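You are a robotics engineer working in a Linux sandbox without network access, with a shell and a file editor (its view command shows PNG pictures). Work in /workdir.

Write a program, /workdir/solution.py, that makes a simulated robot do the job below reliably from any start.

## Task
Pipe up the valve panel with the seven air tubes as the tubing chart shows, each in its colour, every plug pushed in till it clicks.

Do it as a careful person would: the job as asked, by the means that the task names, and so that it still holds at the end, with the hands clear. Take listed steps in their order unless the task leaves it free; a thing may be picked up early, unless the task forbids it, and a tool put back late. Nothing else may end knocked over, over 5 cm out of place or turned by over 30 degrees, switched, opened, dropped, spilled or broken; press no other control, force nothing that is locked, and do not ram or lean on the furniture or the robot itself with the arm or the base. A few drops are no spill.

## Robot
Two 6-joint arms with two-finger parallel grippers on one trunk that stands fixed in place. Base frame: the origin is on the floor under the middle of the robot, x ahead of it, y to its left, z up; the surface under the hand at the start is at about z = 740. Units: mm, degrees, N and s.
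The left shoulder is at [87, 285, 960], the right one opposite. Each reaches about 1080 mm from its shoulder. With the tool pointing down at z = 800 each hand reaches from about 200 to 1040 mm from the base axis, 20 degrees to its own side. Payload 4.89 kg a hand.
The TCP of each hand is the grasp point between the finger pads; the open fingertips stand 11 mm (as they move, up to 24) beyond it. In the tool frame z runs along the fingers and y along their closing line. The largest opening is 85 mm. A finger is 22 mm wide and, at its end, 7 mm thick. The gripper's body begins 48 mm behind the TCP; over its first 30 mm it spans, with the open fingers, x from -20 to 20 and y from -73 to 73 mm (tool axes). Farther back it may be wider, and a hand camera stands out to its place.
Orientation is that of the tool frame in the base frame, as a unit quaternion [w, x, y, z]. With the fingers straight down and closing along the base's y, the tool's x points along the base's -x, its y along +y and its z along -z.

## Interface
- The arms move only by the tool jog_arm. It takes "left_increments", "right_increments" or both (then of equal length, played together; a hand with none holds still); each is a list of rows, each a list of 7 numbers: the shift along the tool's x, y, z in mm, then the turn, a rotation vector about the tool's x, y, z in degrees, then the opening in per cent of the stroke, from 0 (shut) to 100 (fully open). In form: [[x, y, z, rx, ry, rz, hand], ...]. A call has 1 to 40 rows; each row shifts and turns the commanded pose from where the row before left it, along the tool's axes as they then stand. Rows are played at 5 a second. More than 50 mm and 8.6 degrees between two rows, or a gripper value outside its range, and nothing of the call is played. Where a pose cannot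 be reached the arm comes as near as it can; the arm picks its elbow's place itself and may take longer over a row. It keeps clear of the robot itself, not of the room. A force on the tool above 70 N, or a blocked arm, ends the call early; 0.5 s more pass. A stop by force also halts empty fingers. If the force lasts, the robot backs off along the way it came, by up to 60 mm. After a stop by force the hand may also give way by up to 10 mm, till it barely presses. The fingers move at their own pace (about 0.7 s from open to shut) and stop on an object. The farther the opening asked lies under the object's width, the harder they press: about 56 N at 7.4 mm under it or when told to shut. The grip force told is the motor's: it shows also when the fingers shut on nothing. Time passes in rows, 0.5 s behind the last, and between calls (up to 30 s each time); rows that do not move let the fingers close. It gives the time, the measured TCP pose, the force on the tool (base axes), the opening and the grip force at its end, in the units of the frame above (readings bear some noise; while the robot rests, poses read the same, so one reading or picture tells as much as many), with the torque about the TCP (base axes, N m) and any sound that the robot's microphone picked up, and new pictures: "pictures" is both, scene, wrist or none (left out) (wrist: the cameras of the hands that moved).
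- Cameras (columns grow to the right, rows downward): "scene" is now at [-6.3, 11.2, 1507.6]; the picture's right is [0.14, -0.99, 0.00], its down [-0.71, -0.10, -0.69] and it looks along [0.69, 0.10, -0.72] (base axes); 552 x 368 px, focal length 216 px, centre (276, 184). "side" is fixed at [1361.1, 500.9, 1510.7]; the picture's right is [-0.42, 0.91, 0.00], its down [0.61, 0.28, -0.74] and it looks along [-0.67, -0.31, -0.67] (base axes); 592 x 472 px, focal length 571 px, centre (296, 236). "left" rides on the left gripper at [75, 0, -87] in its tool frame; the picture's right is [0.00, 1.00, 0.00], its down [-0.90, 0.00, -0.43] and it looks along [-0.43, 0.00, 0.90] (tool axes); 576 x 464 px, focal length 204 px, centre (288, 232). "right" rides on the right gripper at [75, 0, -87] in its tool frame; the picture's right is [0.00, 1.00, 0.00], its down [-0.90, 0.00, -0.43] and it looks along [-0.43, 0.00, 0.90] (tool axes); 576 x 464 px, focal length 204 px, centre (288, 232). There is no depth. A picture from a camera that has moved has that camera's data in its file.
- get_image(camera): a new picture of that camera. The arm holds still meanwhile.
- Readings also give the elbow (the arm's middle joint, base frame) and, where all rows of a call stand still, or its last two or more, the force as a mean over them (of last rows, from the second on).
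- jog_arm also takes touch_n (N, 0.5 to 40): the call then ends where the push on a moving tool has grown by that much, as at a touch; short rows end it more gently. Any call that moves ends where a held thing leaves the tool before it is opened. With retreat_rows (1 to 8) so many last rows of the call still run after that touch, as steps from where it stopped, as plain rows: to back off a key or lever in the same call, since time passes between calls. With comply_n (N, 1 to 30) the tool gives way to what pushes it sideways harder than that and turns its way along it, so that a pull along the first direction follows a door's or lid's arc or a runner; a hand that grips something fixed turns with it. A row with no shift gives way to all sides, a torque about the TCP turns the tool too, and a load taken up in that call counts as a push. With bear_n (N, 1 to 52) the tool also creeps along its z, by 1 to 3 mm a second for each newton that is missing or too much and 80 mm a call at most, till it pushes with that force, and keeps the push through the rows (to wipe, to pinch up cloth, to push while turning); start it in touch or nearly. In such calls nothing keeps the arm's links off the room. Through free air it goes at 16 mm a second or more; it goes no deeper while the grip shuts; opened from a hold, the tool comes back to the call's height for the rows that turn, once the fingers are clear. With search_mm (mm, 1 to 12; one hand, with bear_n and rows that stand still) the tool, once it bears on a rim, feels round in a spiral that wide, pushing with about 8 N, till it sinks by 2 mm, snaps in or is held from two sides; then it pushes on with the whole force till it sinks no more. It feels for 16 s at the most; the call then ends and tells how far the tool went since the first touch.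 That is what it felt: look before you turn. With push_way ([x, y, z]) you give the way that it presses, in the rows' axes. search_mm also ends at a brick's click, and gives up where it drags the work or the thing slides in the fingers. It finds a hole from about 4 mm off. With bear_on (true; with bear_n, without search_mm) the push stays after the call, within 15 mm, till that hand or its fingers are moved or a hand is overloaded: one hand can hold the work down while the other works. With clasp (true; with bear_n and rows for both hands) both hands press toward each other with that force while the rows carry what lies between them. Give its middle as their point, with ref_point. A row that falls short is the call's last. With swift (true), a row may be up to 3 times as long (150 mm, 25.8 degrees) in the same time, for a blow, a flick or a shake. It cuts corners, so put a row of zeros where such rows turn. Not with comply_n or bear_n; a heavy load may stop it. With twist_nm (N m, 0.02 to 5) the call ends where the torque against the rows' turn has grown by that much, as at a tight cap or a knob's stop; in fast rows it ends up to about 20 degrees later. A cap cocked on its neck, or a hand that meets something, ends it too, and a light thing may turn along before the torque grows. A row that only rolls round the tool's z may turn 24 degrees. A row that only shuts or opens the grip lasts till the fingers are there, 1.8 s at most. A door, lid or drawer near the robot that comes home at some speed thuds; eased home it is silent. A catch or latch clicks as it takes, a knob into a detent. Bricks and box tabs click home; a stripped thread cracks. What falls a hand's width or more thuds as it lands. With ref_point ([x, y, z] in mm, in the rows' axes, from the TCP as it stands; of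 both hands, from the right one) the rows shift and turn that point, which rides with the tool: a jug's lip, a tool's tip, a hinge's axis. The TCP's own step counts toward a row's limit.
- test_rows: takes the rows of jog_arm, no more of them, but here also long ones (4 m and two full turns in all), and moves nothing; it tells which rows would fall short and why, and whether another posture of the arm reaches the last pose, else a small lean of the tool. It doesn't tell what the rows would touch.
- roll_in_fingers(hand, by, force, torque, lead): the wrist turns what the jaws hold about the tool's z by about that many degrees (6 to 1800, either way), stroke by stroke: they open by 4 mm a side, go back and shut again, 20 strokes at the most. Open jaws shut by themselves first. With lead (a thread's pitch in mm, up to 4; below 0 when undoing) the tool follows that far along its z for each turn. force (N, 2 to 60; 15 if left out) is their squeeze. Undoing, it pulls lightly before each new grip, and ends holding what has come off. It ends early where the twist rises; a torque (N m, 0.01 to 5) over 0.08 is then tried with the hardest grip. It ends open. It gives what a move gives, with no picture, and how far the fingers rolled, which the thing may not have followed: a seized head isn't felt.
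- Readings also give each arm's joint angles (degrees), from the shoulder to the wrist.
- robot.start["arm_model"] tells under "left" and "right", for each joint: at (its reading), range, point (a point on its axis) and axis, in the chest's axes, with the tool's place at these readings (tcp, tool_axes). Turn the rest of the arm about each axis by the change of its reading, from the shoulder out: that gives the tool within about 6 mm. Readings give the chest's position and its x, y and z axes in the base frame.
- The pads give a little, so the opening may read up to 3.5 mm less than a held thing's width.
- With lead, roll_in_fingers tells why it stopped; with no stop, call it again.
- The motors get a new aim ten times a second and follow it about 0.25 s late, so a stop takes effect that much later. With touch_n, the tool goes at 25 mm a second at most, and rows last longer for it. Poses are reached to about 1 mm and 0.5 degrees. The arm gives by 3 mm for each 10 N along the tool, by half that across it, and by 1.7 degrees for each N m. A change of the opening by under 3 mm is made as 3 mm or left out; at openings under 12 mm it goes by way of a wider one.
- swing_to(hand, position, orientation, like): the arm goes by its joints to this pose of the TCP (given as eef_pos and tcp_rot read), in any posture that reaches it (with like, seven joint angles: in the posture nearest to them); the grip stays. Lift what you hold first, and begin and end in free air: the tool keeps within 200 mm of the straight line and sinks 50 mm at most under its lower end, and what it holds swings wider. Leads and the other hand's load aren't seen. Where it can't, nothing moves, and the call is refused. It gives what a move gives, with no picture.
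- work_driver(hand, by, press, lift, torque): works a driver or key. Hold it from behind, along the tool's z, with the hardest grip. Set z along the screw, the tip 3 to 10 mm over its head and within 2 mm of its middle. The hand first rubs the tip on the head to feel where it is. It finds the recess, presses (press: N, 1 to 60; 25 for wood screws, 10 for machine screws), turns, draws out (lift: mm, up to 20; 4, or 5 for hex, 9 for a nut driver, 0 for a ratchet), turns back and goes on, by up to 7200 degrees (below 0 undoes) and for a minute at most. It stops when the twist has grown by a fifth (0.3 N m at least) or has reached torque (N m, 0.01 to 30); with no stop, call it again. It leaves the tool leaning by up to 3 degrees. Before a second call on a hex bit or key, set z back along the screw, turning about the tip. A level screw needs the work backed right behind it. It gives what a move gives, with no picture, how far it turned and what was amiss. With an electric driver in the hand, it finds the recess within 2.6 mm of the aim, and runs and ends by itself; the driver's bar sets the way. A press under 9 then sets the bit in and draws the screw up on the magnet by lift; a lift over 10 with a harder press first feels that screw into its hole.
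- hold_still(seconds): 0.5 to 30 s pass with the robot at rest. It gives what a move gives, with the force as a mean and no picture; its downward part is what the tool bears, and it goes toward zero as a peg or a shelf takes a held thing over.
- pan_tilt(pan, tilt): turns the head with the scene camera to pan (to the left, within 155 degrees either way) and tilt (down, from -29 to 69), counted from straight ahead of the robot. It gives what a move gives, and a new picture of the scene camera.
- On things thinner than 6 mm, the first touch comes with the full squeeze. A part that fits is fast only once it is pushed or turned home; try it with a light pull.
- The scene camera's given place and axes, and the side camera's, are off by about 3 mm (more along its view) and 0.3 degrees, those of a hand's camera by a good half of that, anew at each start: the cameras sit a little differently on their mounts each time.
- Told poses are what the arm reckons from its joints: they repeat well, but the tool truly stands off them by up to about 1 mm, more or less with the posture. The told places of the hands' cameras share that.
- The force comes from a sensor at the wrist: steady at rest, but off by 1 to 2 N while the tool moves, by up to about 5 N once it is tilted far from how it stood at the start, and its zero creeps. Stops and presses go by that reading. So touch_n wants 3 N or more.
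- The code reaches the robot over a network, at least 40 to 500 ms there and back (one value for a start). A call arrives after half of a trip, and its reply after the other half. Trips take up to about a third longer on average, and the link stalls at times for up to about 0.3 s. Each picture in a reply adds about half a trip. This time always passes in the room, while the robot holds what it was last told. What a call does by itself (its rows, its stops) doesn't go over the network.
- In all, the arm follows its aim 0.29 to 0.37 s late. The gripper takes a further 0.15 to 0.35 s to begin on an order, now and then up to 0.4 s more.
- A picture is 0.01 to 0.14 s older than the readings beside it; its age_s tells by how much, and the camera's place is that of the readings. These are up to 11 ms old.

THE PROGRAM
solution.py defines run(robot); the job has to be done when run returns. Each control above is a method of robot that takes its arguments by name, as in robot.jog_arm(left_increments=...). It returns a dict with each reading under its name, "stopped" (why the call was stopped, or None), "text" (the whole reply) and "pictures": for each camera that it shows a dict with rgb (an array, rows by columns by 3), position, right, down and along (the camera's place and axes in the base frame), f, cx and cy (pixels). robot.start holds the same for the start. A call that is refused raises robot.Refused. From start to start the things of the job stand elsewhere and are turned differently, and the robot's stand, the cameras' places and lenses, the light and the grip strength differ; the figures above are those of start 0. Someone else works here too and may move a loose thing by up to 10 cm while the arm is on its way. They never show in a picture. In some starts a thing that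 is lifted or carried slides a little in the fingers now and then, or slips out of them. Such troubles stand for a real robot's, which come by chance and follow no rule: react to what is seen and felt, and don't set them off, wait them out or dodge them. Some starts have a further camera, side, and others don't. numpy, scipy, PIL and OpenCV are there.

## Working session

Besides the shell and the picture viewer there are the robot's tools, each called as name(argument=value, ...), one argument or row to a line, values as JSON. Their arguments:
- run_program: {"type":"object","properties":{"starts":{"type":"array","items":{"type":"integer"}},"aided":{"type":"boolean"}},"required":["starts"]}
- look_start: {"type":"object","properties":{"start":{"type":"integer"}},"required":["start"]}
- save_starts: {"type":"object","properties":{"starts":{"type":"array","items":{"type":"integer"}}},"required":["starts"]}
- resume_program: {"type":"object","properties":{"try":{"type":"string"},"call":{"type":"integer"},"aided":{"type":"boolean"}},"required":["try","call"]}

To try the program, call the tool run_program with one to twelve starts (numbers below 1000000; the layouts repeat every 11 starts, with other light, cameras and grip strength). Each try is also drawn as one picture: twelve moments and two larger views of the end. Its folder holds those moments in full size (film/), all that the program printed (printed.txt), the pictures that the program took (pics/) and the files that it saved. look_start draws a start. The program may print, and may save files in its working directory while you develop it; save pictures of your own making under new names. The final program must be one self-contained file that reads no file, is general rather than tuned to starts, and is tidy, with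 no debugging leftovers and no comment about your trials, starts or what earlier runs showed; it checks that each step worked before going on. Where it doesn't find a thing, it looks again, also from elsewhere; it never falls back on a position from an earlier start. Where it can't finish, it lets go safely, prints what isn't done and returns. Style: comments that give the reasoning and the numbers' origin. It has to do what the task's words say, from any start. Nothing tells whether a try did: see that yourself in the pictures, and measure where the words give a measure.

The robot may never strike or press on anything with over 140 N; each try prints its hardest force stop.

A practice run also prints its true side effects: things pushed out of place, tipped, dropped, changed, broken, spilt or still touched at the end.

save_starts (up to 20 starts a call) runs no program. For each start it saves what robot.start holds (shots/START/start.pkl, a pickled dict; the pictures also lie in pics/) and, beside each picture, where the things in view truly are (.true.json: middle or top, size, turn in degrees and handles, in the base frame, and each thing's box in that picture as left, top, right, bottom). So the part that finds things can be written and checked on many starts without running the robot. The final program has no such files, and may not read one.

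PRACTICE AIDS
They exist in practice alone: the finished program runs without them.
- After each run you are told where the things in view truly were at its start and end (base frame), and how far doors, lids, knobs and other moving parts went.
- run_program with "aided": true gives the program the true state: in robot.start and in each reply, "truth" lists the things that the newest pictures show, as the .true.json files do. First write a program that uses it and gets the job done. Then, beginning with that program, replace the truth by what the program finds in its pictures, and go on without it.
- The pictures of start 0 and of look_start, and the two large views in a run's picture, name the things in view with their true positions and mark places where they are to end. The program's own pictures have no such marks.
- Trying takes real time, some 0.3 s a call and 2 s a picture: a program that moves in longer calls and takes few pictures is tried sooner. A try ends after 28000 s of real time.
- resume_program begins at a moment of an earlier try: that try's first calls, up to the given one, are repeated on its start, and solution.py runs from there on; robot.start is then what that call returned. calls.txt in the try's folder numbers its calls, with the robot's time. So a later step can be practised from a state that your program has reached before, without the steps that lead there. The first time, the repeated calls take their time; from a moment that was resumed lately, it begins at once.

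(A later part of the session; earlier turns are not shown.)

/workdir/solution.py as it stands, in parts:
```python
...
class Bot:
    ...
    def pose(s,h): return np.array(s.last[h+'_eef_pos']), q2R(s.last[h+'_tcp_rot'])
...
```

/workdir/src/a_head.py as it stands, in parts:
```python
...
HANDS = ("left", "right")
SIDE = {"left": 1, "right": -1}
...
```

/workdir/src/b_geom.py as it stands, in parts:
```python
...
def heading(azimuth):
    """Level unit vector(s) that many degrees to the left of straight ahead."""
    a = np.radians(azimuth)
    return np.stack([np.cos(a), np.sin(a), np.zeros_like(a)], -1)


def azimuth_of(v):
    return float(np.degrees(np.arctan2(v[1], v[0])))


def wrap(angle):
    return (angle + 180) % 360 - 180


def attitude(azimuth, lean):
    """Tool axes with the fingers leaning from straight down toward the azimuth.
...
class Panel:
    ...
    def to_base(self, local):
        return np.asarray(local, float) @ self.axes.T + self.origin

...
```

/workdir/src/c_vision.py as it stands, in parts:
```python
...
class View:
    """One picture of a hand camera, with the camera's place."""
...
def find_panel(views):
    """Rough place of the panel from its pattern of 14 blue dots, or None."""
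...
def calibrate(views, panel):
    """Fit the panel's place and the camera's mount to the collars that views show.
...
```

```bash
cd /workdir; cat > src/d_arms.py <<'E'


# ------------------------------------------------------------------ motion

class Trouble(Exception):
    """A step did not work out; the caller takes stock and tries again."""


class Pose:
    """Where a tool is to be: TCP position, and azimuth and lean as in attitude()."""

    def __init__(self, position, azimuth, lean):
        self.position, self.azimuth, self.lean = np.array(position, float), azimuth, lean
        self.axes = attitude(azimuth, lean)

    def shifted(self, by):
        return Pose(self.position + by, self.azimuth, self.lean)

    def toward(self, goal, share):
        return Pose(self.position + share * (goal.position - self.position),
                    self.azimuth + share * (goal.azimuth - self.azimuth),
                    self.lean + share * (goal.lean - self.lean))


class Arms:
    """Moves both hands to poses in the base frame, by the robot's relative rows."""

    def __init__(self, robot):
        self.robot, self.reply = robot, robot.start
        self.opening = {h: 85.0 for h in HANDS}
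        self.mount = {h: np.zeros(6) for h in HANDS}
        self.sounds = ""
        self.aim, self.pose = {}, {}       # the commanded (position, axes), and that as a Pose
        for hand in HANDS:
            self.set_aim(hand, *self.measured(hand), 0)

    def measured(self, hand):
        w, x, y, z = self.reply[hand + "_tcp_rot"]
        return np.array(self.reply[hand + "_eef_pos"], float), Rotation.from_quat([x, y, z, w]).as_matrix()

    def gap(self, hand):
        return self.reply[hand + "_finger_gap"]

    def set_aim(self, hand, position, axes, about):
        azimuth = about + wrap(azimuth_of(axes[:, 1]) - 90 - about)
        lean = np.degrees(np.arctan2(axes[:, 2] @ heading(azimuth), -axes[2, 2]))
        self.aim[hand], self.pose[hand] = (position, axes), Pose(position, azimuth, lean)

    def move(self, *legs, opening=None, pace=45, touch=None, pressing=False, look=False):
        """Go through legs, each {hand: Pose}; returns True if a touch ended the move.

        pace is the longest row in mm; touch a force that ends the move; pressing
        says that the tool is meant to fall short, against something firm.
        """
        self.opening.update(opening or {})
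        hands = [h for h in HANDS if h in (opening or {}) or any(h in leg for leg in legs)]
        paths = {h: [self.pose[h]] for h in hands}
        for leg in legs or [{}]:
            ends = {h: (paths[h][-1], leg.get(h, paths[h][-1])) for h in hands}
            # A row may turn by 8.6 degrees at most.
            rows = max(max(np.linalg.norm(b.position - a.position) / pace,
                           np.hypot(b.azimuth - a.azimuth, b.lean - a.lean) / 7.5, 1)
                       for a, b in ends.values())
            # Free moves start and end softly, which makes their middle 1.5 times as fast.
            soft = rows > 1 and not (touch or pressing)
            shares = np.linspace(0, 1, int(np.ceil(rows * (1.5 if soft else 1))) + 1)[1:]
            for h, (a, b) in ends.items():
                paths[h] += [a.toward(b, s * s * (3 - 2 * s) if soft else s) for s in shares]
        self.play(paths, touch, look)
        stopped = self.reply["stopped"]
        short = {h: self.follow(h, paths[h], pressing) for h in hands}
        DEBUG_MOVE(self, hands, paths)
        if stopped and not (touch and "as much as was asked" in stopped):
            raise Trouble(stopped)
        if not stopped and not pressing and max(short.values()) > 6:
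            raise Trouble("a hand fell %.0f mm short of its aim" % max(short.values()))
        return bool(stopped)

    def play(self, paths, touch, look):
        rows = {}
        for hand, path in paths.items():
            poses = [self.aim[hand]] + [(p.position, p.axes) for p in path[1:]]
            rows[hand + "_increments"] = [
                np.r_[a.T @ (q - p), np.degrees(Rotation.from_matrix(a.T @ b).as_rotvec()),
                      self.opening[hand] / 0.85].tolist()
                for (p, a), (q, b) in zip(poses, poses[1:])]
        self.sounds = ""
        for first in range(0, len(path) - 1, 40):       # 40 rows to a call
            options = {"touch_n": touch} if touch else {}
            if look and first + 40 >= len(path) - 1:
                options["pictures"] = "wrist"
            self.reply = self.robot.jog_arm(**{k: v[first:first + 40] for k, v in rows.items()}, **options)
            self.sounds += str(self.reply.get("heard") or "")
            if self.reply["stopped"]:
                break

    def follow(self, hand, path, pressing):
        """Keep track of the robot's commanded pose; returns how far the hand fell short."""
        position, axes = self.measured(hand)
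        goal, stopped = path[-1], self.reply["stopped"]
        short = np.linalg.norm(position - goal.position)
        if stopped or (short > 3 and not pressing):
            # The robot then commands the place where the tool got to.
            goal = min(path, key=lambda p: np.linalg.norm(position - p.position))
            axes = goal.axes if "row's line" in (stopped or "") else axes
        elif pressing:
            position, axes = goal.position, goal.axes
        else:
            # Poses are met with a scatter of 1 mm; going part way to the reading
            # keeps the reckoning from drifting without taking that scatter over.
            position = goal.position + 0.4 * (position - goal.position)
            axes = Rotation.from_rotvec(0.4 * Rotation.from_matrix(axes @ goal.axes.T).as_rotvec()).as_matrix() @ goal.axes
        self.set_aim(hand, position, axes, goal.azimuth)
        return short

    def view(self, hand):
        """The hand camera's picture from where it stands now."""
        picture = self.reply.get("pictures", {}).get(hand)
        if picture is None:
            picture = self.robot.get_image(camera=hand)["pictures"][hand]
        return View(picture, self.mount[hand])
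E
cat > src/dbg.py <<'E'


np.set_printoptions(precision=2, suppress=True, linewidth=190)
import pickle, sys
LOG = []
def DEBUG(*a): print('     ', *[round(x, 2) if isinstance(x, float) else x for x in a])
def DEBUG_MOVE(arms, hands, paths):
    r = arms.reply
    f = sys._getframe(2); tag = f'{f.f_code.co_name}:{f.f_lineno}'
    for h in hands:
        p = np.array(r[h + '_eef_pos'])
        print(f'#{len(LOG)} {r["time"]} {tag} {h[0].upper()}', p, 'err', (p - paths[h][-1].position).round(1), 'az %.0f ln %.1f' % (arms.pose[h].azimuth, arms.pose[h].lean),
              'F', r[h + '_contact_force'], 'gap', r[h + '_finger_gap'], arms.sounds, (r['stopped'] or '')[:110])
def TRUTH(colour, near):
    for o in LOG[::-1][:3]:
        L = [t for t in o.get('truth', []) if t['name'] == colour + ' tube plug']
        if L:
            t = min(L, key=lambda t: np.linalg.norm(t['centre'] - near))
            if np.linalg.norm(t['centre'] - near) < 40: print('        truth', t['centre'], 'tilt', t['tilt'], 'truth-est', (t['centre'] - near).round(1))
            return
class Spy:
    def __init__(s, r): s._r = r; s.start = r.start; s.Refused = r.Refused
    def __getattr__(s, k):
        f = getattr(s._r, k)
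        def g(**kw):
            o = f(**kw); LOG.append(o); return o
        return g
def DEBUG_SIDE(robot):
    if 'side' in robot.start['pictures']: robot.get_image(camera='side')
_run = run
def run(robot):
    try: _run(Spy(robot))
    finally: pickle.dump([robot.start] + LOG, open('log.pkl', 'wb'))
E
cat > src/x_survey.py <<'E'

def run(robot):
    arms = Arms(robot)
    panel = find_panel([arms.view(h) for h in HANDS])
    P = lambda x,y,z,az,lean: Pose(panel.to_base((x,y,z)), panel.yaw+az, lean)
    views = {h: [] for h in HANDS}
    for l, r in [((60,90,110,0,10),(60,-190,110,0,10)), ((40,40,80,-55,30),(40,-150,80,55,30)), ((10,30,60,-10,30),(10,-170,60,10,30)), ((60,70,90,-80,15),(60,-190,90,80,15))]:
        arms.move({'left':P(*l),'right':P(*r)}, look=True)
        for h in HANDS: views[h].append(arms.view(h))
    for h in HANDS: calibrate(views[h], panel)
    arms.move({'left':P(-100,240,190,0,5),'right':P(-100,-340,190,0,5)}, look=True)
    legs={}
    for h,col in (('left','black'),('right','yellow')):
        T0=arms.reply['truth']
        c=max([t['centre'] for t in T0 if t['name']==col+' tube plug'],key=lambda c:SIDE[h]*c[1])
        legs[h]=Pose((c[0],c[1],860),-90*SIDE[h],0)
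    arms.move(legs, opening={h:27 for h in HANDS}, look=True)
E
cat > build.sh <<'E'
#!/bin/bash
# usage: build.sh job-file [final]
cd /workdir
cat src/a_head.py src/b_geom.py src/c_vision.py src/d_arms.py src/$1 > /tmp/all.py
if [ "$2" = final ]; then grep -v '^ *\(DEBUG\|TRUTH\)' /tmp/all.py > solution.py; else cat /tmp/all.py src/dbg.py $2 > solution.py; fi
python -m py_compile solution.py && wc -l solution.py
E
chmod +x build.sh; ./build.sh x_survey.py
```

```text
483 solution.py
```

run_program(
  starts=[0,2,3,5,6,7,9,10],
  aided=true,
)

```text
start 0: the program ran to its end; ended at 22 s after 6 calls; force stops 0; side effects: none; picture: runs/010_start0/film.png
truly, at the start (base frame, mm): black air tube middle [722.0, 300.0, 743.0]; black tube plug middle [713.0, 467.0, 746.0], turned 160.0 degrees; black tube plug middle [724.0, 133.0, 746.0], turned -57.0 degrees; blue air tube middle [711.0, 389.0, 746.0]; blue tube plug middle [785.0, 539.0, 746.0], turned 154.0 degrees; blue tube plug middle [654.0, 233.0, 746.0], turned -16.0 degrees; yellow air tube middle [703.0, -27.0, 743.0]; yellow tube plug middle [676.0, 138.0, 747.0], turned -175.0 degrees; yellow tube plug middle [731.0, -192.0, 746.0], turned 10.0 degrees; blue air tube middle [681.0, 399.0, 744.0]; blue tube plug middle [647.0, 563.0, 746.0], turned 3.0 degrees; blue tube plug middle [726.0, 239.0, 750.0], turned -57.0 degrees; yellow air tube middle [692.0, -207.0, 743.0]; yellow tube plug middle [720.0, -42.0, 746.0], turned -101.0 degrees; yellow tube plug middle [665.0, -372.0, 746.0], turned -162.0 degrees; blue air tube middle [707.0, 235.0, 747.0]
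truly, at the end (base frame, mm): black air tube middle [722.0, 300.0, 743.0]; black tube plug middle [713.0, 467.0, 746.0], turned 160.0 degrees; black tube plug middle [724.0, 133.0, 746.0], turned -57.0 degrees; blue air tube middle [711.0, 389.0, 746.0]; blue tube plug middle [785.0, 539.0, 746.0], turned 154.0 degrees; blue tube plug middle [654.0, 233.0, 746.0], turned -16.0 degrees; yellow air tube middle [703.0, -27.0, 743.0]; yellow tube plug middle [676.0, 138.0, 747.0], turned -175.0 degrees; yellow tube plug middle [731.0, -192.0, 746.0], turned 10.0 degrees; blue air tube middle [681.0, 399.0, 744.0]; blue tube plug middle [647.0, 563.0, 746.0], turned 3.0 degrees; blue tube plug middle [726.0, 239.0, 750.0], turned -57.0 degrees; yellow air tube middle [692.0, -207.0, 743.0]; yellow tube plug middle [720.0, -42.0, 746.0], turned -101.0 degrees; yellow tube plug middle [665.0, -372.0, 746.0], turned -162.0 degrees; blue air tube middle [707.0, 235.0, 747.0]
      coarse 0.993995 [790. 152. 797.] 0.0
#1 3.0 run:441 L [850.  242.7 907.1] err [0.  0.7 0.1] az 0 ln 9.9 F [-0.4, 0.8, 0.4] gap 85.3  
#1 3.0 run:441 R [850.  -38.3 907.4] err [ 0.  -0.3  0.4] az -0 ln 9.9 F [-0.5, -0.5, 0.5] gap 85.3  
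#2 6.1 run:441 L [830.1 192.3 876.8] err [ 0.1  0.3 -0.2] az -55 ln 30.1 F [-0.5, 1.8, 0.5] gap 85.3  
#2 6.1 run:441 R [829.5   2.1 876.8] err [-0.5  0.1 -0.2] az 55 ln 30.0 F [0.2, -0.4, 0.5] gap 85.3  
#3 8.8 run:441 L [800.3 181.7 856.9] err [ 0.3 -0.3 -0.1] az -10 ln 30.0 F [0.3, 0.4, 0.2] gap 85.3  
#3 8.8 run:441 R [800.2 -18.1 856.9] err [ 0.2 -0.1 -0.1] az 10 ln 30.1 F [-0.4, -0.3, -0.1] gap 85.3  
#4 12.5 run:441 L [850.2 222.5 886.9] err [ 0.2  0.5 -0.1] az -80 ln 14.9 F [-0.6, 0.3, -0.2] gap 85.3  
#4 12.5 run:441 R [850.2 -37.9 886.3] err [ 0.2  0.1 -0.7] az 80 ln 15.0 F [-0.1, -0.2, -0.1] gap 85.3  
      calib [10, 10, 11, 9] [787.84 145.79 797.12  -0.03  -0.07  -1.71  -1.4   -0.01  -0.18   0.12] 0.09
      calib [13, 11, 10, 9] [786.54 147.   799.24   0.15   0.83   0.91   0.05   0.2   -0.22  -0.24] 0.1
#5 17.0 run:444 L [689.9 392.1 987.4] err [-0.1  0.1  0.4] az 0 ln 5.0 F [0.2, 0.2, -0.6] gap 85.3  
#5 17.0 run:444 R [ 689.9 -188.1  986.6] err [-0.1 -0.1 -0.4] az 0 ln 5.1 F [-0.4, -0.4, -0.3] gap 85.3  
#6 21.5 run:450 L [712.3 466.6 860.1] err [-0.7 -0.4  0.1] az -90 ln -0.0 F [-0.8, 0.1, -0.7] gap 27.3  
#6 21.5 run:450 R [ 665.  -372.2  860. ] err [ 0.  -0.2  0. ] az 90 ln -0.0 F [-0.5, 0.0, -0.5] gap 26.7

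start 2: the program ran to its end; ended at 26 s after 6 calls; force stops 0; side effects: none; picture: runs/010_start2/film.png
truly, at the start (base frame, mm): black air tube middle [670.0, 137.0, 743.0]; black tube plug middle [668.0, 304.0, 746.0], turned -150.0 degrees; black tube plug middle [671.0, -30.0, 746.0], turned -149.0 degrees; blue air tube middle [617.0, 90.0, 743.0]; blue tube plug middle [612.0, 257.0, 746.0], turned -151.0 degrees; blue tube plug middle [624.0, -77.0, 746.0], turned -12.0 degrees; yellow air tube middle [675.0, -347.0, 743.0]; yellow tube plug middle [666.0, -181.0, 746.0], turned -5.0 degrees; yellow tube plug middle [683.0, -514.0, 746.0], turned -151.0 degrees; blue air tube middle [659.0, 200.0, 743.0]; blue tube plug middle [657.0, 367.0, 746.0], turned -165.0 degrees; blue tube plug middle [656.0, 33.0, 746.0], turned -7.0 degrees; yellow air tube middle [628.0, -245.0, 743.0]; yellow tube plug middle [584.0, -84.0, 746.0], turned 4.0 degrees; yellow tube plug middle [666.0, -407.0, 746.0], turned -127.0 degrees; blue air tube middle [559.0, 168.0, 743.0]
truly, at the end (base frame, mm): black air tube middle [670.0, 137.0, 743.0]; black tube plug middle [668.0, 304.0, 746.0], turned -150.0 degrees; black tube plug middle [671.0, -30.0, 746.0], turned -149.0 degrees; blue air tube middle [617.0, 90.0, 743.0]; blue tube plug middle [612.0, 257.0, 746.0], turned -151.0 degrees; blue tube plug middle [624.0, -77.0, 746.0], turned -12.0 degrees; yellow air tube middle [675.0, -347.0, 743.0]; yellow tube plug middle [666.0, -181.0, 746.0], turned -5.0 degrees; yellow tube plug middle [683.0, -514.0, 746.0], turned -151.0 degrees; blue air tube middle [659.0, 200.0, 743.0]; blue tube plug middle [657.0, 367.0, 746.0], turned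 -165.0 degrees; blue tube plug middle [656.0, 33.0, 746.0], turned -7.0 degrees; yellow air tube middle [628.0, -245.0, 743.0]; yellow tube plug middle [584.0, -84.0, 746.0], turned 4.0 degrees; yellow tube plug middle [666.0, -407.0, 746.0], turned -127.0 degrees; blue air tube middle [559.0, 168.0, 743.0]
      coarse 0.9960381 [739. -52. 797.] 0.0
#1 3.1 run:441 L [799.   38.1 906.7] err [ 0.   0.1 -0.3] az 0 ln 9.9 F [-0.6, 0.2, 0.1] gap 85.1  
#1 3.1 run:441 R [ 799.5 -241.9  907. ] err [0.5 0.1 0. ] az -0 ln 10.0 F [0.4, -0.1, 1.2] gap 85.1  
#2 7.0 run:441 L [779.1 -11.9 876.9] err [ 0.1  0.1 -0.1] az -55 ln 30.0 F [-0.5, 0.0, 1.1] gap 85.1  
#2 7.0 run:441 R [ 779.1 -202.2  877.2] err [ 0.1 -0.2  0.2] az 55 ln 30.0 F [1.9, -0.9, 1.8] gap 85.1  
#3 10.4 run:441 L [749.3 -22.3 857.4] err [ 0.3 -0.3  0.4] az -10 ln 30.0 F [-0.8, 0.1, 0.4] gap 85.1  
#3 10.4 run:441 R [ 749.5 -222.7  857. ] err [ 0.5 -0.7  0. ] az 10 ln 30.1 F [1.7, 0.6, 1.9] gap 85.1  
#4 14.8 run:441 L [798.8  18.3 887.4] err [-0.2  0.3  0.4] az -80 ln 15.0 F [-0.6, -0.3, 0.7] gap 85.1  
#4 14.8 run:441 R [ 799.5 -241.4  886.6] err [ 0.5  0.6 -0.4] az 80 ln 15.0 F [0.3, 0.3, 0.5] gap 85.1  
      calib [10, 10, 10, 9] [737.73 -53.13 797.18   0.18   0.07   0.61  -1.36   0.19   0.17   0.26] 0.09
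      calib [13, 11, 11, 10] [737.49 -52.67 797.4    0.11   0.61  -1.56   0.46  -0.12  -0.03  -0.1 ] 0.09
#5 19.9 run:444 L [639.5 187.9 987. ] err [ 0.5 -0.1  0. ] az -0 ln 5.1 F [0.1, -0.1, -0.6] gap 85.1  
#5 19.9 run:444 R [ 638.6 -392.5  986.9] err [-0.4 -0.5 -0.1] az 0 ln 5.1 F [1.5, 0.0, 0.4] gap 85.1  
#6 25.1 run:450 L [668.  304.  859.5] err [ 0.   0.  -0.5] az -90 ln 0.0 F [0.2, -0.4, 0.0] gap 27.2  
#6 25.1 run:450 R [ 683.2 -514.2  860.7] err [ 0.2 -0.2  0.7] az 90 ln -0.0 F [1.0, 0.5, -0.1] gap 26.9

start 3: the program ran to its end; ended at 28 s after 6 calls; force stops 0; side effects: none; picture: runs/010_start3/film.png
truly, at the start (base frame, mm): black air tube middle [719.0, 320.0, 743.0]; black tube plug middle [740.0, 485.0, 746.0], turned -100.0 degrees; black tube plug middle [699.0, 154.0, 746.0], turned -31.0 degrees; blue air tube middle [678.0, 369.0, 743.0]; blue tube plug middle [689.0, 536.0, 746.0], turned -157.0 degrees; blue tube plug middle [667.0, 202.0, 746.0], turned -18.0 degrees; yellow air tube middle [706.0, -190.0, 743.0]; yellow tube plug middle [678.0, -25.0, 746.0], turned -3.0 degrees; yellow tube plug middle [734.0, -354.0, 746.0], turned -159.0 degrees; blue air tube middle [618.0, 262.0, 743.0]; blue tube plug middle [622.0, 429.0, 746.0], turned 171.0 degrees; blue tube plug middle [607.0, 96.0, 746.0], turned 166.0 degrees; yellow air tube middle [649.0, -21.0, 743.0]; yellow tube plug middle [661.0, 145.0, 746.0], turned -116.0 degrees; yellow tube plug middle [635.0, -188.0, 746.0], turned -172.0 degrees; blue air tube middle [601.0, 321.0, 743.0]
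truly, at the end (base frame, mm): black air tube middle [719.0, 320.0, 743.0]; black tube plug middle [740.0, 485.0, 746.0], turned -100.0 degrees; black tube plug middle [699.0, 154.0, 746.0], turned -31.0 degrees; blue air tube middle [678.0, 369.0, 743.0]; blue tube plug middle [689.0, 536.0, 746.0], turned -157.0 degrees; blue tube plug middle [667.0, 202.0, 746.0], turned -18.0 degrees; yellow air tube middle [706.0, -190.0, 743.0]; yellow tube plug middle [678.0, -25.0, 746.0], turned -3.0 degrees; yellow tube plug middle [734.0, -354.0, 746.0], turned -159.0 degrees; blue air tube middle [618.0, 262.0, 743.0]; blue tube plug middle [622.0, 429.0, 746.0], turned 171.0 degrees; blue tube plug middle [607.0, 96.0, 746.0], turned 166.0 degrees; yellow air tube middle [649.0, -21.0, 743.0]; yellow tube plug middle [661.0, 145.0, 746.0], turned -116.0 degrees; yellow tube plug middle [635.0, -188.0, 746.0], turned -172.0 degrees; blue air tube middle [601.0, 321.0, 743.0]
      coarse 0.7431717 [787. 146. 797.] 1.0
#1 4.0 run:441 L [845.1 237.5 907.1] err [-0.3  0.5  0.1] az 1 ln 10.0 F [-0.7, -0.4, 0.8] gap 85.2  
#1 4.0 run:441 R [850.2 -42.3 906.9] err [-0.1  0.6 -0.1] az 1 ln 9.9 F [1.0, 0.4, 0.9] gap 85.2  
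#2 8.2 run:441 L [826.  186.8 877.4] err [-0.3  0.1  0.4] az -54 ln 30.0 F [-0.1, 0.7, 0.5] gap 85.2  
#2 8.2 run:441 R [829.7  -2.8 876.9] err [ 0.1  0.5 -0.1] az 56 ln 30.0 F [-0.1, 0.2, 0.7] gap 85.2  
#3 11.8 run:441 L [796.5 176.3 857.1] err [0.  0.1 0.1] az -9 ln 30.0 F [0.2, 0.3, 1.3] gap 85.2  
#3 11.8 run:441 R [799.7 -24.  856.8] err [-0.3 -0.2 -0.2] az 11 ln 30.0 F [0.7, 0.1, 1.3] gap 85.2  
#4 16.5 run:441 L [846.1 216.9 887.2] err [ 0.3 -0.1  0.2] az -79 ln 15.0 F [-0.7, 0.0, -0.3] gap 85.2  
#4 16.5 run:441 R [850.7 -42.8 887.3] err [0.4 0.1 0.3] az 81 ln 15.0 F [-1.1, -0.6, -0.1] gap 85.2  
      calib [12, 10, 12, 9] [786.8  145.91 796.42  -0.09  -0.08  -0.5   -2.82   0.1    0.05  -0.12] 0.08
      calib [13, 10, 10, 9] [786.25 146.19 798.45   0.22   0.16  -0.5    2.06  -0.01   0.29  -0.14] 0.08
#5 22.0 run:444 L [682.4 383.8 987.5] err [-0.4 -0.4  0.5] az 1 ln 5.1 F [0.3, -0.5, -0.4] gap 85.2  
#5 22.0 run:444 R [ 693.6 -196.2  987.1] err [ 0.7 -0.5  0.1] az 1 ln 5.1 F [-0.3, -0.3, 0.4] gap 85.2  
#6 27.6 run:450 L [740.  484.8 860.6] err [ 0.  -0.2  0.6] az -90 ln -0.1 F [-0.3, -0.2, 1.0] gap 27.2  
#6 27.6 run:450 R [ 734.3 -354.6  860.4] err [ 0.3 -0.6  0.4] az 90 ln 0.0 F [-0.1, -0.7, 1.1] gap 26.8

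start 5: the program ran to its end; ended at 23 s after 6 calls; force stops 0; side effects: none; picture: runs/010_start5/film.png
truly, at the start (base frame, mm): black air tube middle [753.0, 18.0, 745.0]; black tube plug middle [757.0, 185.0, 746.0], turned 2.0 degrees; black tube plug middle [738.0, -148.0, 746.0], turned 177.0 degrees; blue air tube middle [766.0, 157.0, 744.0]; blue tube plug middle [759.0, 323.0, 746.0], turned 0.0 degrees; blue tube plug middle [765.0, -10.0, 746.0], turned 177.0 degrees; yellow air tube middle [693.0, -336.0, 745.0]; yellow tube plug middle [723.0, -177.0, 746.0], turned -26.0 degrees; yellow tube plug middle [735.0, -491.0, 746.0], turned -145.0 degrees; blue air tube middle [748.0, 80.0, 743.0]; blue tube plug middle [792.0, 241.0, 746.0], turned -43.0 degrees; blue tube plug middle [705.0, -81.0, 746.0], turned -47.0 degrees; yellow air tube middle [761.0, -375.0, 744.0]; yellow tube plug middle [734.0, -211.0, 746.0], turned -160.0 degrees; yellow tube plug middle [785.0, -540.0, 746.0], turned 6.0 degrees; blue air tube middle [690.0, 185.0, 743.0]
truly, at the end (base frame, mm): black air tube middle [753.0, 18.0, 745.0]; black tube plug middle [757.0, 185.0, 746.0], turned 2.0 degrees; black tube plug middle [738.0, -148.0, 746.0], turned 177.0 degrees; blue air tube middle [766.0, 157.0, 744.0]; blue tube plug middle [759.0, 323.0, 746.0], turned 0.0 degrees; blue tube plug middle [765.0, -10.0, 746.0], turned 177.0 degrees; yellow air tube middle [693.0, -336.0, 745.0]; yellow tube plug middle [723.0, -177.0, 746.0], turned -26.0 degrees; yellow tube plug middle [735.0, -491.0, 746.0], turned -145.0 degrees; blue air tube middle [748.0, 80.0, 743.0]; blue tube plug middle [792.0, 241.0, 746.0], turned -43.0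 degrees; blue tube plug middle [705.0, -81.0, 746.0], turned -47.0 degrees; yellow air tube middle [761.0, -375.0, 744.0]; yellow tube plug middle [734.0, -211.0, 746.0], turned -160.0 degrees; yellow tube plug middle [785.0, -540.0, 746.0], turned 6.0 degrees; blue air tube middle [690.0, 185.0, 743.0]
      coarse 0.81812775 [832. -58. 797.] 1.0
#1 3.4 run:441 L [890.5  32.9 906.6] err [ 0.1 -0.1 -0.4] az 1 ln 9.9 F [-0.7, 0.2, -0.6] gap 85.1  
#1 3.4 run:441 R [ 896.  -247.   906.4] err [ 0.7 -0.1 -0.6] az 1 ln 9.9 F [0.3, -0.4, -0.2] gap 85.1  
#2 6.8 run:441 L [871.2 -17.1 877.6] err [-0.1  0.2  0.6] az -54 ln 30.1 F [-0.2, -1.6, 0.8] gap 85.1  
#2 6.8 run:441 R [ 874.7 -207.2  877. ] err [0.1 0.1 0. ] az 56 ln 30.1 F [-0.1, -0.3, -0.7] gap 85.1  
#3 9.6 run:441 L [841.6 -27.9 856.8] err [ 0.1 -0.1 -0.2] az -9 ln 30.0 F [0.2, -0.6, -1.0] gap 85.1  
#3 9.6 run:441 R [ 845.  -228.1  857.1] err [ 0.  -0.3  0.1] az 11 ln 30.0 F [1.0, 0.2, -0.6] gap 85.1  
#4 13.6 run:441 L [890.7  13.1 887.6] err [-0.1  0.1  0.6] az -79 ln 14.9 F [-0.5, -0.8, 1.2] gap 85.1  
#4 13.6 run:441 R [ 895.  -246.4  886.6] err [-0.3  0.5 -0.4] az 81 ln 15.0 F [-0.3, 0.2, -0.3] gap 85.1  
      calib [12, 11, 8, 10] [837.05 -52.85 797.49  -0.16   0.17   0.94  -1.01   0.02   0.12   0.07] 0.09
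      calib [13, 10, 10, 8] [837.12 -52.58 797.19  -0.03   2.72   1.18  -0.04  -0.06   0.    -0.09] 0.1
#5 18.3 run:444 L [727.9 180.8 986.7] err [ 0.1  0.6 -0.3] az 1 ln 5.0 F [-0.1, -1.0, -0.5] gap 85.1  
#5 18.3 run:444 R [ 738.1 -399.9  987. ] err [ 0.2 -0.2  0. ] az 1 ln 5.0 F [0.4, 0.0, 0.0] gap 85.1  
#6 23.1 run:450 L [757.9 185.4 860.2] err [0.9 0.4 0.2] az -90 ln -0.0 F [0.0, -0.6, -0.3] gap 27.6  
#6 23.1 run:450 R [ 785.1 -540.1  860.7] err [ 0.1 -0.1  0.7] az 90 ln 0.0 F [-0.5, 0.4, 0.2] gap 27.6

start 6: the program ran to its end; ended at 23 s after 6 calls; force stops 0; side effects: none; picture: runs/010_start6/film.png
truly, at the start (base frame, mm): black air tube middle [776.0, 264.0, 743.0]; black tube plug middle [780.0, 431.0, 746.0], turned -94.0 degrees; black tube plug middle [773.0, 97.0, 746.0], turned -25.0 degrees; blue air tube middle [733.0, 297.0, 743.0]; blue tube plug middle [738.0, 464.0, 746.0], turned -155.0 degrees; blue tube plug middle [728.0, 130.0, 746.0], turned -15.0 degrees; yellow air tube middle [755.0, -222.0, 743.0]; yellow tube plug middle [728.0, -57.0, 746.0], turned 6.0 degrees; yellow tube plug middle [781.0, -387.0, 746.0], turned -174.0 degrees; blue air tube middle [688.0, 327.0, 743.0]; blue tube plug middle [698.0, 494.0, 746.0], turned -157.0 degrees; blue tube plug middle [678.0, 161.0, 746.0], turned -17.0 degrees; yellow air tube middle [761.0, -162.0, 744.0]; yellow tube plug middle [759.0, 5.0, 746.0], turned 1.0 degrees; yellow tube plug middle [733.0, -324.0, 746.0], turned 162.0 degrees; blue air tube middle [644.0, 261.0, 743.0]
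truly, at the end (base frame, mm): black air tube middle [776.0, 264.0, 743.0]; black tube plug middle [780.0, 431.0, 746.0], turned -94.0 degrees; black tube plug middle [773.0, 97.0, 746.0], turned -25.0 degrees; blue air tube middle [733.0, 297.0, 743.0]; blue tube plug middle [738.0, 464.0, 746.0], turned -155.0 degrees; blue tube plug middle [728.0, 130.0, 746.0], turned -15.0 degrees; yellow air tube middle [755.0, -222.0, 743.0]; yellow tube plug middle [728.0, -57.0, 746.0], turned 6.0 degrees; yellow tube plug middle [781.0, -387.0, 746.0], turned -174.0 degrees; blue air tube middle [688.0, 327.0, 743.0]; blue tube plug middle [698.0, 494.0, 746.0], turned -157.0 degrees; blue tube plug middle [678.0, 161.0, 746.0], turned -17.0 degrees; yellow air tube middle [761.0, -162.0, 744.0]; yellow tube plug middle [759.0, 5.0, 746.0], turned 1.0 degrees; yellow tube plug middle [733.0, -324.0, 746.0], turned 162.0 degrees; blue air tube middle [644.0, 261.0, 743.0]
      coarse 0.9299831 [838. 101. 797.] 0.0
#1 3.2 run:441 L [897.3 191.3 907. ] err [-0.7  0.3  0. ] az 0 ln 10.0 F [-0.6, 0.2, 0.1] gap 85.1  
#1 3.2 run:441 R [898.2 -89.  907. ] err [0.2 0.  0. ] az -0 ln 9.9 F [-0.2, -0.4, 0.0] gap 85.1  
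#2 6.6 run:441 L [878.1 141.8 877.2] err [0.1 0.8 0.2] az -55 ln 30.0 F [0.3, 0.9, 1.3] gap 85.1  
#2 6.6 run:441 R [877.5 -49.1 876.9] err [-0.5 -0.1 -0.1] az 55 ln 30.1 F [0.3, -0.8, -0.7] gap 85.1  
#3 9.6 run:441 L [848.1 130.9 856.9] err [ 0.1 -0.1 -0.1] az -10 ln 30.0 F [-0.9, 0.4, 0.5] gap 85.1  
#3 9.6 run:441 R [847.9 -69.  857.1] err [-0.1  0.   0.1] az 10 ln 30.1 F [0.6, 0.4, -1.6] gap 85.1  
#4 13.5 run:441 L [898.  171.8 887.8] err [0.  0.8 0.8] az -80 ln 15.0 F [0.0, 0.2, 0.2] gap 85.1  
#4 13.5 run:441 R [898.  -88.6 886.4] err [ 0.   0.4 -0.6] az 80 ln 15.1 F [-0.3, -0.1, -0.5] gap 85.1  
      calib [12, 10, 9, 10] [838.56  95.69 795.92   0.03   0.44  -0.88  -1.74   0.02   0.02  -0.08] 0.13
      calib [13, 10, 12, 8] [839.05  96.11 796.86  -0.14   0.08  -1.84  -0.52   0.03  -0.33  -0.  ] 0.16
#5 18.2 run:444 L [737.9 341.  987.3] err [-0.1  0.   0.3] az -0 ln 5.0 F [0.3, -0.1, 0.2] gap 85.1  
#5 18.2 run:444 R [ 738.  -239.1  986.5] err [ 0.  -0.1 -0.5] az 0 ln 5.0 F [0.9, 0.4, -0.3] gap 85.1  
#6 23.0 run:450 L [779.8 431.1 860.6] err [-0.2  0.1  0.6] az -90 ln -0.0 F [0.0, -0.2, 0.2] gap 26.9  
#6 23.0 run:450 R [ 781.1 -387.6  860.5] err [ 0.1 -0.6  0.5] az 90 ln -0.0 F [0.0, 0.9, 0.3] gap 27.5

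start 7: the program ran to its end; ended at 23 s after 6 calls; force stops 0; side effects: none; picture: runs/010_start7/film.png
truly, at the start (base frame, mm): black air tube middle [703.0, 164.0, 744.0]; black tube plug middle [664.0, 325.0, 747.0], turned -68.0 degrees; black tube plug middle [721.0, -2.0, 746.0], turned 2.0 degrees; blue air tube middle [685.0, 245.0, 743.0]; blue tube plug middle [699.0, 411.0, 746.0], turned -8.0 degrees; blue tube plug middle [674.0, 78.0, 746.0], turned -27.0 degrees; yellow air tube middle [675.0, -238.0, 743.0]; yellow tube plug middle [685.0, -72.0, 746.0], turned -22.0 degrees; yellow tube plug middle [664.0, -405.0, 746.0], turned -167.0 degrees; blue air tube middle [637.0, 234.0, 743.0]; blue tube plug middle [637.0, 401.0, 746.0], turned -153.0 degrees; blue tube plug middle [638.0, 67.0, 746.0], turned -14.0 degrees; yellow air tube middle [633.0, -224.0, 743.0]; yellow tube plug middle [634.0, -57.0, 746.0], turned -19.0 degrees; yellow tube plug middle [632.0, -391.0, 746.0], turned -164.0 degrees; blue air tube middle [594.0, 210.0, 743.0]
truly, at the end (base frame, mm): black air tube middle [703.0, 164.0, 744.0]; black tube plug middle [664.0, 325.0, 747.0], turned -68.0 degrees; black tube plug middle [721.0, -2.0, 746.0], turned 2.0 degrees; blue air tube middle [685.0, 245.0, 743.0]; blue tube plug middle [699.0, 411.0, 746.0], turned -8.0 degrees; blue tube plug middle [674.0, 78.0, 746.0], turned -27.0 degrees; yellow air tube middle [675.0, -238.0, 743.0]; yellow tube plug middle [685.0, -72.0, 746.0], turned -22.0 degrees; yellow tube plug middle [664.0, -405.0, 746.0], turned -167.0 degrees; blue air tube middle [637.0, 234.0, 743.0]; blue tube plug middle [637.0, 401.0, 746.0], turned -153.0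 degrees; blue tube plug middle [638.0, 67.0, 746.0], turned -14.0 degrees; yellow air tube middle [633.0, -224.0, 743.0]; yellow tube plug middle [634.0, -57.0, 746.0], turned -19.0 degrees; yellow tube plug middle [632.0, -391.0, 746.0], turned -164.0 degrees; blue air tube middle [594.0, 210.0, 743.0]
      coarse 0.99223614 [787.  50. 797.] 1.0
#1 3.4 run:441 L [845.3 141.2 907.2] err [-0.1  0.2  0.2] az 1 ln 9.9 F [0.0, 0.1, 0.0] gap 85.2  
#1 3.4 run:441 R [ 850.1 -138.4  906.9] err [-0.2  0.5 -0.1] az 1 ln 9.9 F [-0.1, -0.3, 0.4] gap 85.2  
#2 6.7 run:441 L [826.5  91.  877.1] err [0.2 0.3 0.1] az -54 ln 30.1 F [-1.2, 1.0, -0.5] gap 85.2  
#2 6.7 run:441 R [829.4 -99.3 877.2] err [-0.2 -0.   0.2] az 56 ln 30.1 F [0.1, 0.5, 1.1] gap 85.2  
#3 9.5 run:441 L [796.5  80.4 857.6] err [0.  0.2 0.6] az -9 ln 30.0 F [-0.3, 0.9, -0.7] gap 85.2  
#3 9.5 run:441 R [ 799.6 -119.5  856.9] err [-0.4  0.3 -0.1] az 11 ln 30.1 F [0.8, 0.6, 0.3] gap 85.2  
#4 13.3 run:441 L [845.7 121.1 886.7] err [-0.1  0.1 -0.3] az -79 ln 15.0 F [-0.4, 0.3, -0.3] gap 85.2  
#4 13.3 run:441 R [ 850.2 -139.   886.7] err [-0.1 -0.1 -0.3] az 81 ln 15.1 F [-0.6, -0.1, 0.2] gap 85.2  
      calib [10, 10, 8, 8] [788.84  46.95 797.52  -0.11  -1.24   0.42  -0.57  -0.15  -0.19  -0.11] 0.09
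      calib [13, 11, 9, 10] [789.24  47.13 798.67  -0.06  -0.62   0.16   1.45   0.02  -0.26   0.08] 0.08
#5 17.9 run:444 L [682.9 288.3 987.5] err [0.1 0.1 0.5] az 1 ln 5.1 F [0.2, -0.2, 0.0] gap 85.2  
#5 17.9 run:444 R [ 692.6 -291.6  987. ] err [-0.3  0.1  0. ] az 1 ln 5.0 F [0.2, 0.0, -0.3] gap 85.2  
#6 22.5 run:450 L [664.  324.8 859.3] err [ 0.  -0.2 -0.7] az -90 ln -0.0 F [0.1, 0.0, -0.7] gap 27.3  
#6 22.5 run:450 R [ 664.1 -405.4  860.8] err [ 0.1 -0.4  0.8] az 90 ln 0.0 F [0.1, -0.4, 0.4] gap 26.7

start 9: the program ran to its end; ended at 23 s after 6 calls; force stops 0; side effects: none; picture: runs/010_start9/film.png
truly, at the start (base frame, mm): black air tube middle [752.0, 309.0, 743.0]; black tube plug middle [750.0, 476.0, 746.0], turned -33.0 degrees; black tube plug middle [774.0, 144.0, 746.0], turned -93.0 degrees; blue air tube middle [721.0, 223.0, 747.0]; blue tube plug middle [814.0, 358.0, 746.0], turned 137.0 degrees; blue tube plug middle [680.0, 65.0, 746.0], turned -4.0 degrees; yellow air tube middle [756.0, -201.0, 745.0]; yellow tube plug middle [736.0, -35.0, 746.0], turned -18.0 degrees; yellow tube plug middle [757.0, -366.0, 746.0], turned -170.0 degrees; blue air tube middle [712.0, 219.0, 743.0]; blue tube plug middle [690.0, 384.0, 746.0], turned -60.0 degrees; blue tube plug middle [741.0, 54.0, 746.0], turned -16.0 degrees; yellow air tube middle [732.0, -193.0, 743.0]; yellow tube plug middle [778.0, -34.0, 746.0], turned -12.0 degrees; yellow tube plug middle [696.0, -355.0, 746.0], turned -176.0 degrees; blue air tube middle [658.0, 340.0, 743.0]
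truly, at the end (base frame, mm): black air tube middle [752.0, 309.0, 743.0]; black tube plug middle [750.0, 476.0, 746.0], turned -33.0 degrees; black tube plug middle [774.0, 144.0, 746.0], turned -93.0 degrees; blue air tube middle [721.0, 223.0, 747.0]; blue tube plug middle [680.0, 65.0, 746.0], turned -4.0 degrees; yellow air tube middle [756.0, -201.0, 745.0]; yellow tube plug middle [736.0, -35.0, 746.0], turned -18.0 degrees; yellow tube plug middle [757.0, -366.0, 746.0], turned -170.0 degrees; blue air tube middle [712.0, 219.0, 743.0]; blue tube plug middle [690.0, 384.0, 746.0], turned -60.0 degrees; blue tube plug middle [741.0, 54.0, 746.0], turned -16.0 degrees; yellow air tube middle [732.0, -193.0, 743.0]; yellow tube plug middle [696.0, -355.0, 746.0], turned -176.0 degrees; blue air tube middle [658.0, 340.0, 743.0]; blue tube plug middle [665.0, 507.0, 746.0], turned -156.0 degrees; blue tube plug middle [651.0, 173.0, 746.0], turned -16.0 degrees
      coarse 0.8459029 [835.  98. 797.] 2.0
#1 3.3 run:441 L [892.  190.1 906.5] err [ 0.2  0.1 -0.5] az 2 ln 9.9 F [-0.5, 0.3, -0.6] gap 85.1  
#1 3.3 run:441 R [901.4 -89.3 906.3] err [-0.2  0.5 -0.7] az 2 ln 9.9 F [-0.6, -0.4, 0.1] gap 85.1  
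#2 6.6 run:441 L [873.5 139.3 877.8] err [-0.1 -0.1  0.8] az -53 ln 30.1 F [1.0, 0.0, 0.5] gap 85.1  
#2 6.6 run:441 R [880.  -50.6 877. ] err [-0.2 -0.1  0. ] az 57 ln 30.0 F [1.0, 0.4, -1.2] gap 85.1  
#3 9.3 run:441 L [844.3 128.4 856.9] err [ 0.4  0.1 -0.1] az -8 ln 30.0 F [0.3, 0.2, -0.9] gap 85.1  
#3 9.3 run:441 R [851. -71. 857.] err [0.1 0.5 0. ] az 12 ln 30.0 F [1.1, 0.2, -1.1] gap 85.1  
#4 13.2 run:441 L [892.4 169.9 887.4] err [-0.1 -0.2  0.4] az -78 ln 15.0 F [0.4, -0.1, -0.4] gap 85.1  
#4 13.2 run:441 R [901.7 -89.8 887.5] err [ 0.1 -0.   0.5] az 82 ln 15.0 F [0.0, 0.1, -0.7] gap 85.1  
      calib [11, 10, 8, 10] [836.94  95.96 796.61  -0.29   0.27   1.75  -1.81   0.12  -0.33   0.33] 0.11
      calib [13, 10, 8, 10] [837.49  95.95 798.25   0.08   0.72  -0.68   0.    -0.04  -0.07  -0.05] 0.08
#5 17.8 run:444 L [727.3 334.3 987.4] err [ 0.6 -0.1  0.4] az 2 ln 5.0 F [0.0, 0.3, -0.1] gap 85.1  
#5 17.8 run:444 R [ 746.8 -245.5  987.6] err [-0.1 -0.2  0.6] az 2 ln 4.9 F [-0.3, 0.5, 0.3] gap 85.1  
#6 22.6 run:450 L [750.7 476.1 860.2] err [0.7 0.1 0.2] az -90 ln 0.0 F [-0.2, 0.6, 0.2] gap 27.0  
#6 22.6 run:450 R [ 757.2 -366.4  860.1] err [ 0.2 -0.4  0.1] az 90 ln 0.0 F [-0.5, 0.4, 1.1] gap 27.4

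start 10: the program ran to its end; ended at 22 s after 6 calls; force stops 0; side effects: none; picture: runs/010_start10/film.png
truly, at the start (base frame, mm): black air tube middle [748.0, 372.0, 743.0]; black tube plug middle [746.0, 539.0, 746.0], turned -92.0 degrees; black tube plug middle [750.0, 205.0, 746.0], turned -24.0 degrees; blue air tube middle [775.0, 259.0, 743.0]; blue tube plug middle [786.0, 426.0, 746.0], turned -61.0 degrees; blue tube plug middle [769.0, 93.0, 746.0], turned -12.0 degrees; yellow air tube middle [732.0, -155.0, 743.0]; yellow tube plug middle [745.0, 11.0, 746.0], turned -23.0 degrees; yellow tube plug middle [719.0, -322.0, 746.0], turned -168.0 degrees; blue air tube middle [699.0, 362.0, 743.0]; blue tube plug middle [712.0, 528.0, 746.0], turned -158.0 degrees; blue tube plug middle [687.0, 195.0, 746.0], turned -18.0 degrees; yellow air tube middle [690.0, -117.0, 743.0]; yellow tube plug middle [698.0, 50.0, 746.0], turned -21.0 degrees; yellow tube plug middle [681.0, -284.0, 746.0], turned -167.0 degrees; blue air tube middle [654.0, 340.0, 743.0]
truly, at the end (base frame, mm): black air tube middle [748.0, 372.0, 743.0]; black tube plug middle [746.0, 539.0, 746.0], turned -92.0 degrees; black tube plug middle [750.0, 205.0, 746.0], turned -24.0 degrees; blue air tube middle [775.0, 259.0, 743.0]; blue tube plug middle [786.0, 426.0, 746.0], turned -61.0 degrees; blue tube plug middle [769.0, 93.0, 746.0], turned -12.0 degrees; yellow air tube middle [732.0, -155.0, 743.0]; yellow tube plug middle [745.0, 11.0, 746.0], turned -23.0 degrees; yellow tube plug middle [719.0, -322.0, 746.0], turned -168.0 degrees; blue air tube middle [699.0, 362.0, 743.0]; blue tube plug middle [712.0, 528.0, 746.0], turned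 -158.0 degrees; blue tube plug middle [687.0, 195.0, 746.0], turned -18.0 degrees; yellow air tube middle [690.0, -117.0, 743.0]; yellow tube plug middle [698.0, 50.0, 746.0], turned -21.0 degrees; yellow tube plug middle [681.0, -284.0, 746.0], turned -167.0 degrees; blue air tube middle [654.0, 340.0, 743.0]
      coarse 0.91514605 [838. 149. 797.] 0.0
#1 3.2 run:441 L [898.  239.3 906.7] err [ 0.   0.3 -0.3] az 0 ln 9.9 F [-0.6, 0.4, 0.2] gap 85.3  
#1 3.2 run:441 R [898.  -40.9 906.8] err [ 0.   0.1 -0.2] az -0 ln 9.9 F [0.4, -0.2, 0.4] gap 85.3  
#2 6.5 run:441 L [877.7 188.8 876.7] err [-0.3 -0.2 -0.3] az -55 ln 30.0 F [-1.4, -0.7, 0.4] gap 85.3  
#2 6.5 run:441 R [878.5  -0.6 876.6] err [ 0.5  0.4 -0.4] az 55 ln 29.9 F [0.4, -0.6, 0.0] gap 85.3  
#3 9.1 run:441 L [848.2 179.3 857.4] err [0.2 0.3 0.4] az -10 ln 30.1 F [-0.9, 0.0, 1.2] gap 85.3  
#3 9.1 run:441 R [847.7 -21.1 856.7] err [-0.3 -0.1 -0.3] az 10 ln 30.0 F [0.4, -0.8, 0.3] gap 85.3  
#4 12.9 run:441 L [898.2 219.2 887.9] err [0.2 0.2 0.9] az -80 ln 15.0 F [-1.3, -0.3, -0.4] gap 85.3  
#4 12.9 run:441 R [898.3 -41.2 886.6] err [ 0.3 -0.2 -0.4] az 80 ln 15.0 F [-0.6, -0.2, -0.1] gap 85.3  
      calib [12, 10, 7, 8] [838.08 147.39 796.75  -0.15   2.08  -1.08  -3.18  -0.02  -0.32   0.13] 0.08
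      calib [13, 11, 8, 7] [838.01 146.09 796.19  -0.16   1.41   2.36  -2.15  -0.07   0.05   0.16] 0.08
#5 17.5 run:444 L [738.4 388.8 987.5] err [ 0.4 -0.2  0.5] az -0 ln 5.0 F [0.0, 0.2, -0.1] gap 85.3  
#5 17.5 run:444 R [ 737.7 -191.3  987.1] err [-0.3 -0.3  0.1] az 0 ln 5.0 F [0.2, -0.1, -0.2] gap 85.3  
#6 22.1 run:450 L [746.3 539.3 861. ] err [0.3 0.3 1. ] az -90 ln 0.0 F [-0.7, 0.1, 0.2] gap 27.5  
#6 22.1 run:450 R [ 719.4 -321.9  859.6] err [ 0.4  0.1 -0.4] az 90 ln 0.0 F [0.1, 0.1, 0.3] gap 26.9
```

```bash
cd /workdir; ls runs; for d in runs/01*; do echo $d; grep -v '^#' $d/printed.txt | cut -c1-200; done
```

```text
002_start0
003_start1
004_start1
005_start1
006_start1
007_start1
008_start1
009_start1
010_start0
010_start10
010_start2
010_start3
010_start5
010_start6
010_start7
010_start9
runs/010_start0
      coarse 0.993995 [790. 152. 797.] 0.0
      calib [10, 10, 11, 9] [787.84 145.79 797.12  -0.03  -0.07  -1.71  -1.4   -0.01  -0.18   0.12] 0.09
      calib [13, 11, 10, 9] [786.54 147.   799.24   0.15   0.83   0.91   0.05   0.2   -0.22  -0.24] 0.1
runs/010_start10
      coarse 0.91514605 [838. 149. 797.] 0.0
      calib [12, 10, 7, 8] [838.08 147.39 796.75  -0.15   2.08  -1.08  -3.18  -0.02  -0.32   0.13] 0.08
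      calib [13, 11, 8, 7] [838.01 146.09 796.19  -0.16   1.41   2.36  -2.15  -0.07   0.05   0.16] 0.08
runs/010_start2
      coarse 0.9960381 [739. -52. 797.] 0.0
      calib [10, 10, 10, 9] [737.73 -53.13 797.18   0.18   0.07   0.61  -1.36   0.19   0.17   0.26] 0.09
      calib [13, 11, 11, 10] [737.49 -52.67 797.4    0.11   0.61  -1.56   0.46  -0.12  -0.03  -0.1 ] 0.09
runs/010_start3
      coarse 0.7431717 [787. 146. 797.] 1.0
      calib [12, 10, 12, 9] [786.8  145.91 796.42  -0.09  -0.08  -0.5   -2.82   0.1    0.05  -0.12] 0.08
      calib [13, 10, 10, 9] [786.25 146.19 798.45   0.22   0.16  -0.5    2.06  -0.01   0.29  -0.14] 0.08
runs/010_start5
      coarse 0.81812775 [832. -58. 797.] 1.0
      calib [12, 11, 8, 10] [837.05 -52.85 797.49  -0.16   0.17   0.94  -1.01   0.02   0.12   0.07] 0.09
      calib [13, 10, 10, 8] [837.12 -52.58 797.19  -0.03   2.72   1.18  -0.04  -0.06   0.    -0.09] 0.1
runs/010_start6
      coarse 0.9299831 [838. 101. 797.] 0.0
      calib [12, 10, 9, 10] [838.56  95.69 795.92   0.03   0.44  -0.88  -1.74   0.02   0.02  -0.08] 0.13
      calib [13, 10, 12, 8] [839.05  96.11 796.86  -0.14   0.08  -1.84  -0.52   0.03  -0.33  -0.  ] 0.16
runs/010_start7
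      coarse 0.99223614 [787.  50. 797.] 1.0
      calib [10, 10, 8, 8] [788.84  46.95 797.52  -0.11  -1.24   0.42  -0.57  -0.15  -0.19  -0.11] 0.09
      calib [13, 11, 9, 10] [789.24  47.13 798.67  -0.06  -0.62   0.16   1.45   0.02  -0.26   0.08] 0.08
runs/010_start9
      coarse 0.8459029 [835.  98. 797.] 2.0
      calib [11, 10, 8, 10] [836.94  95.96 796.61  -0.29   0.27   1.75  -1.81   0.12  -0.33   0.33] 0.11
      calib [13, 10, 8, 10] [837.49  95.95 798.25   0.08   0.72  -0.68   0.    -0.04  -0.07  -0.05] 0.08
```

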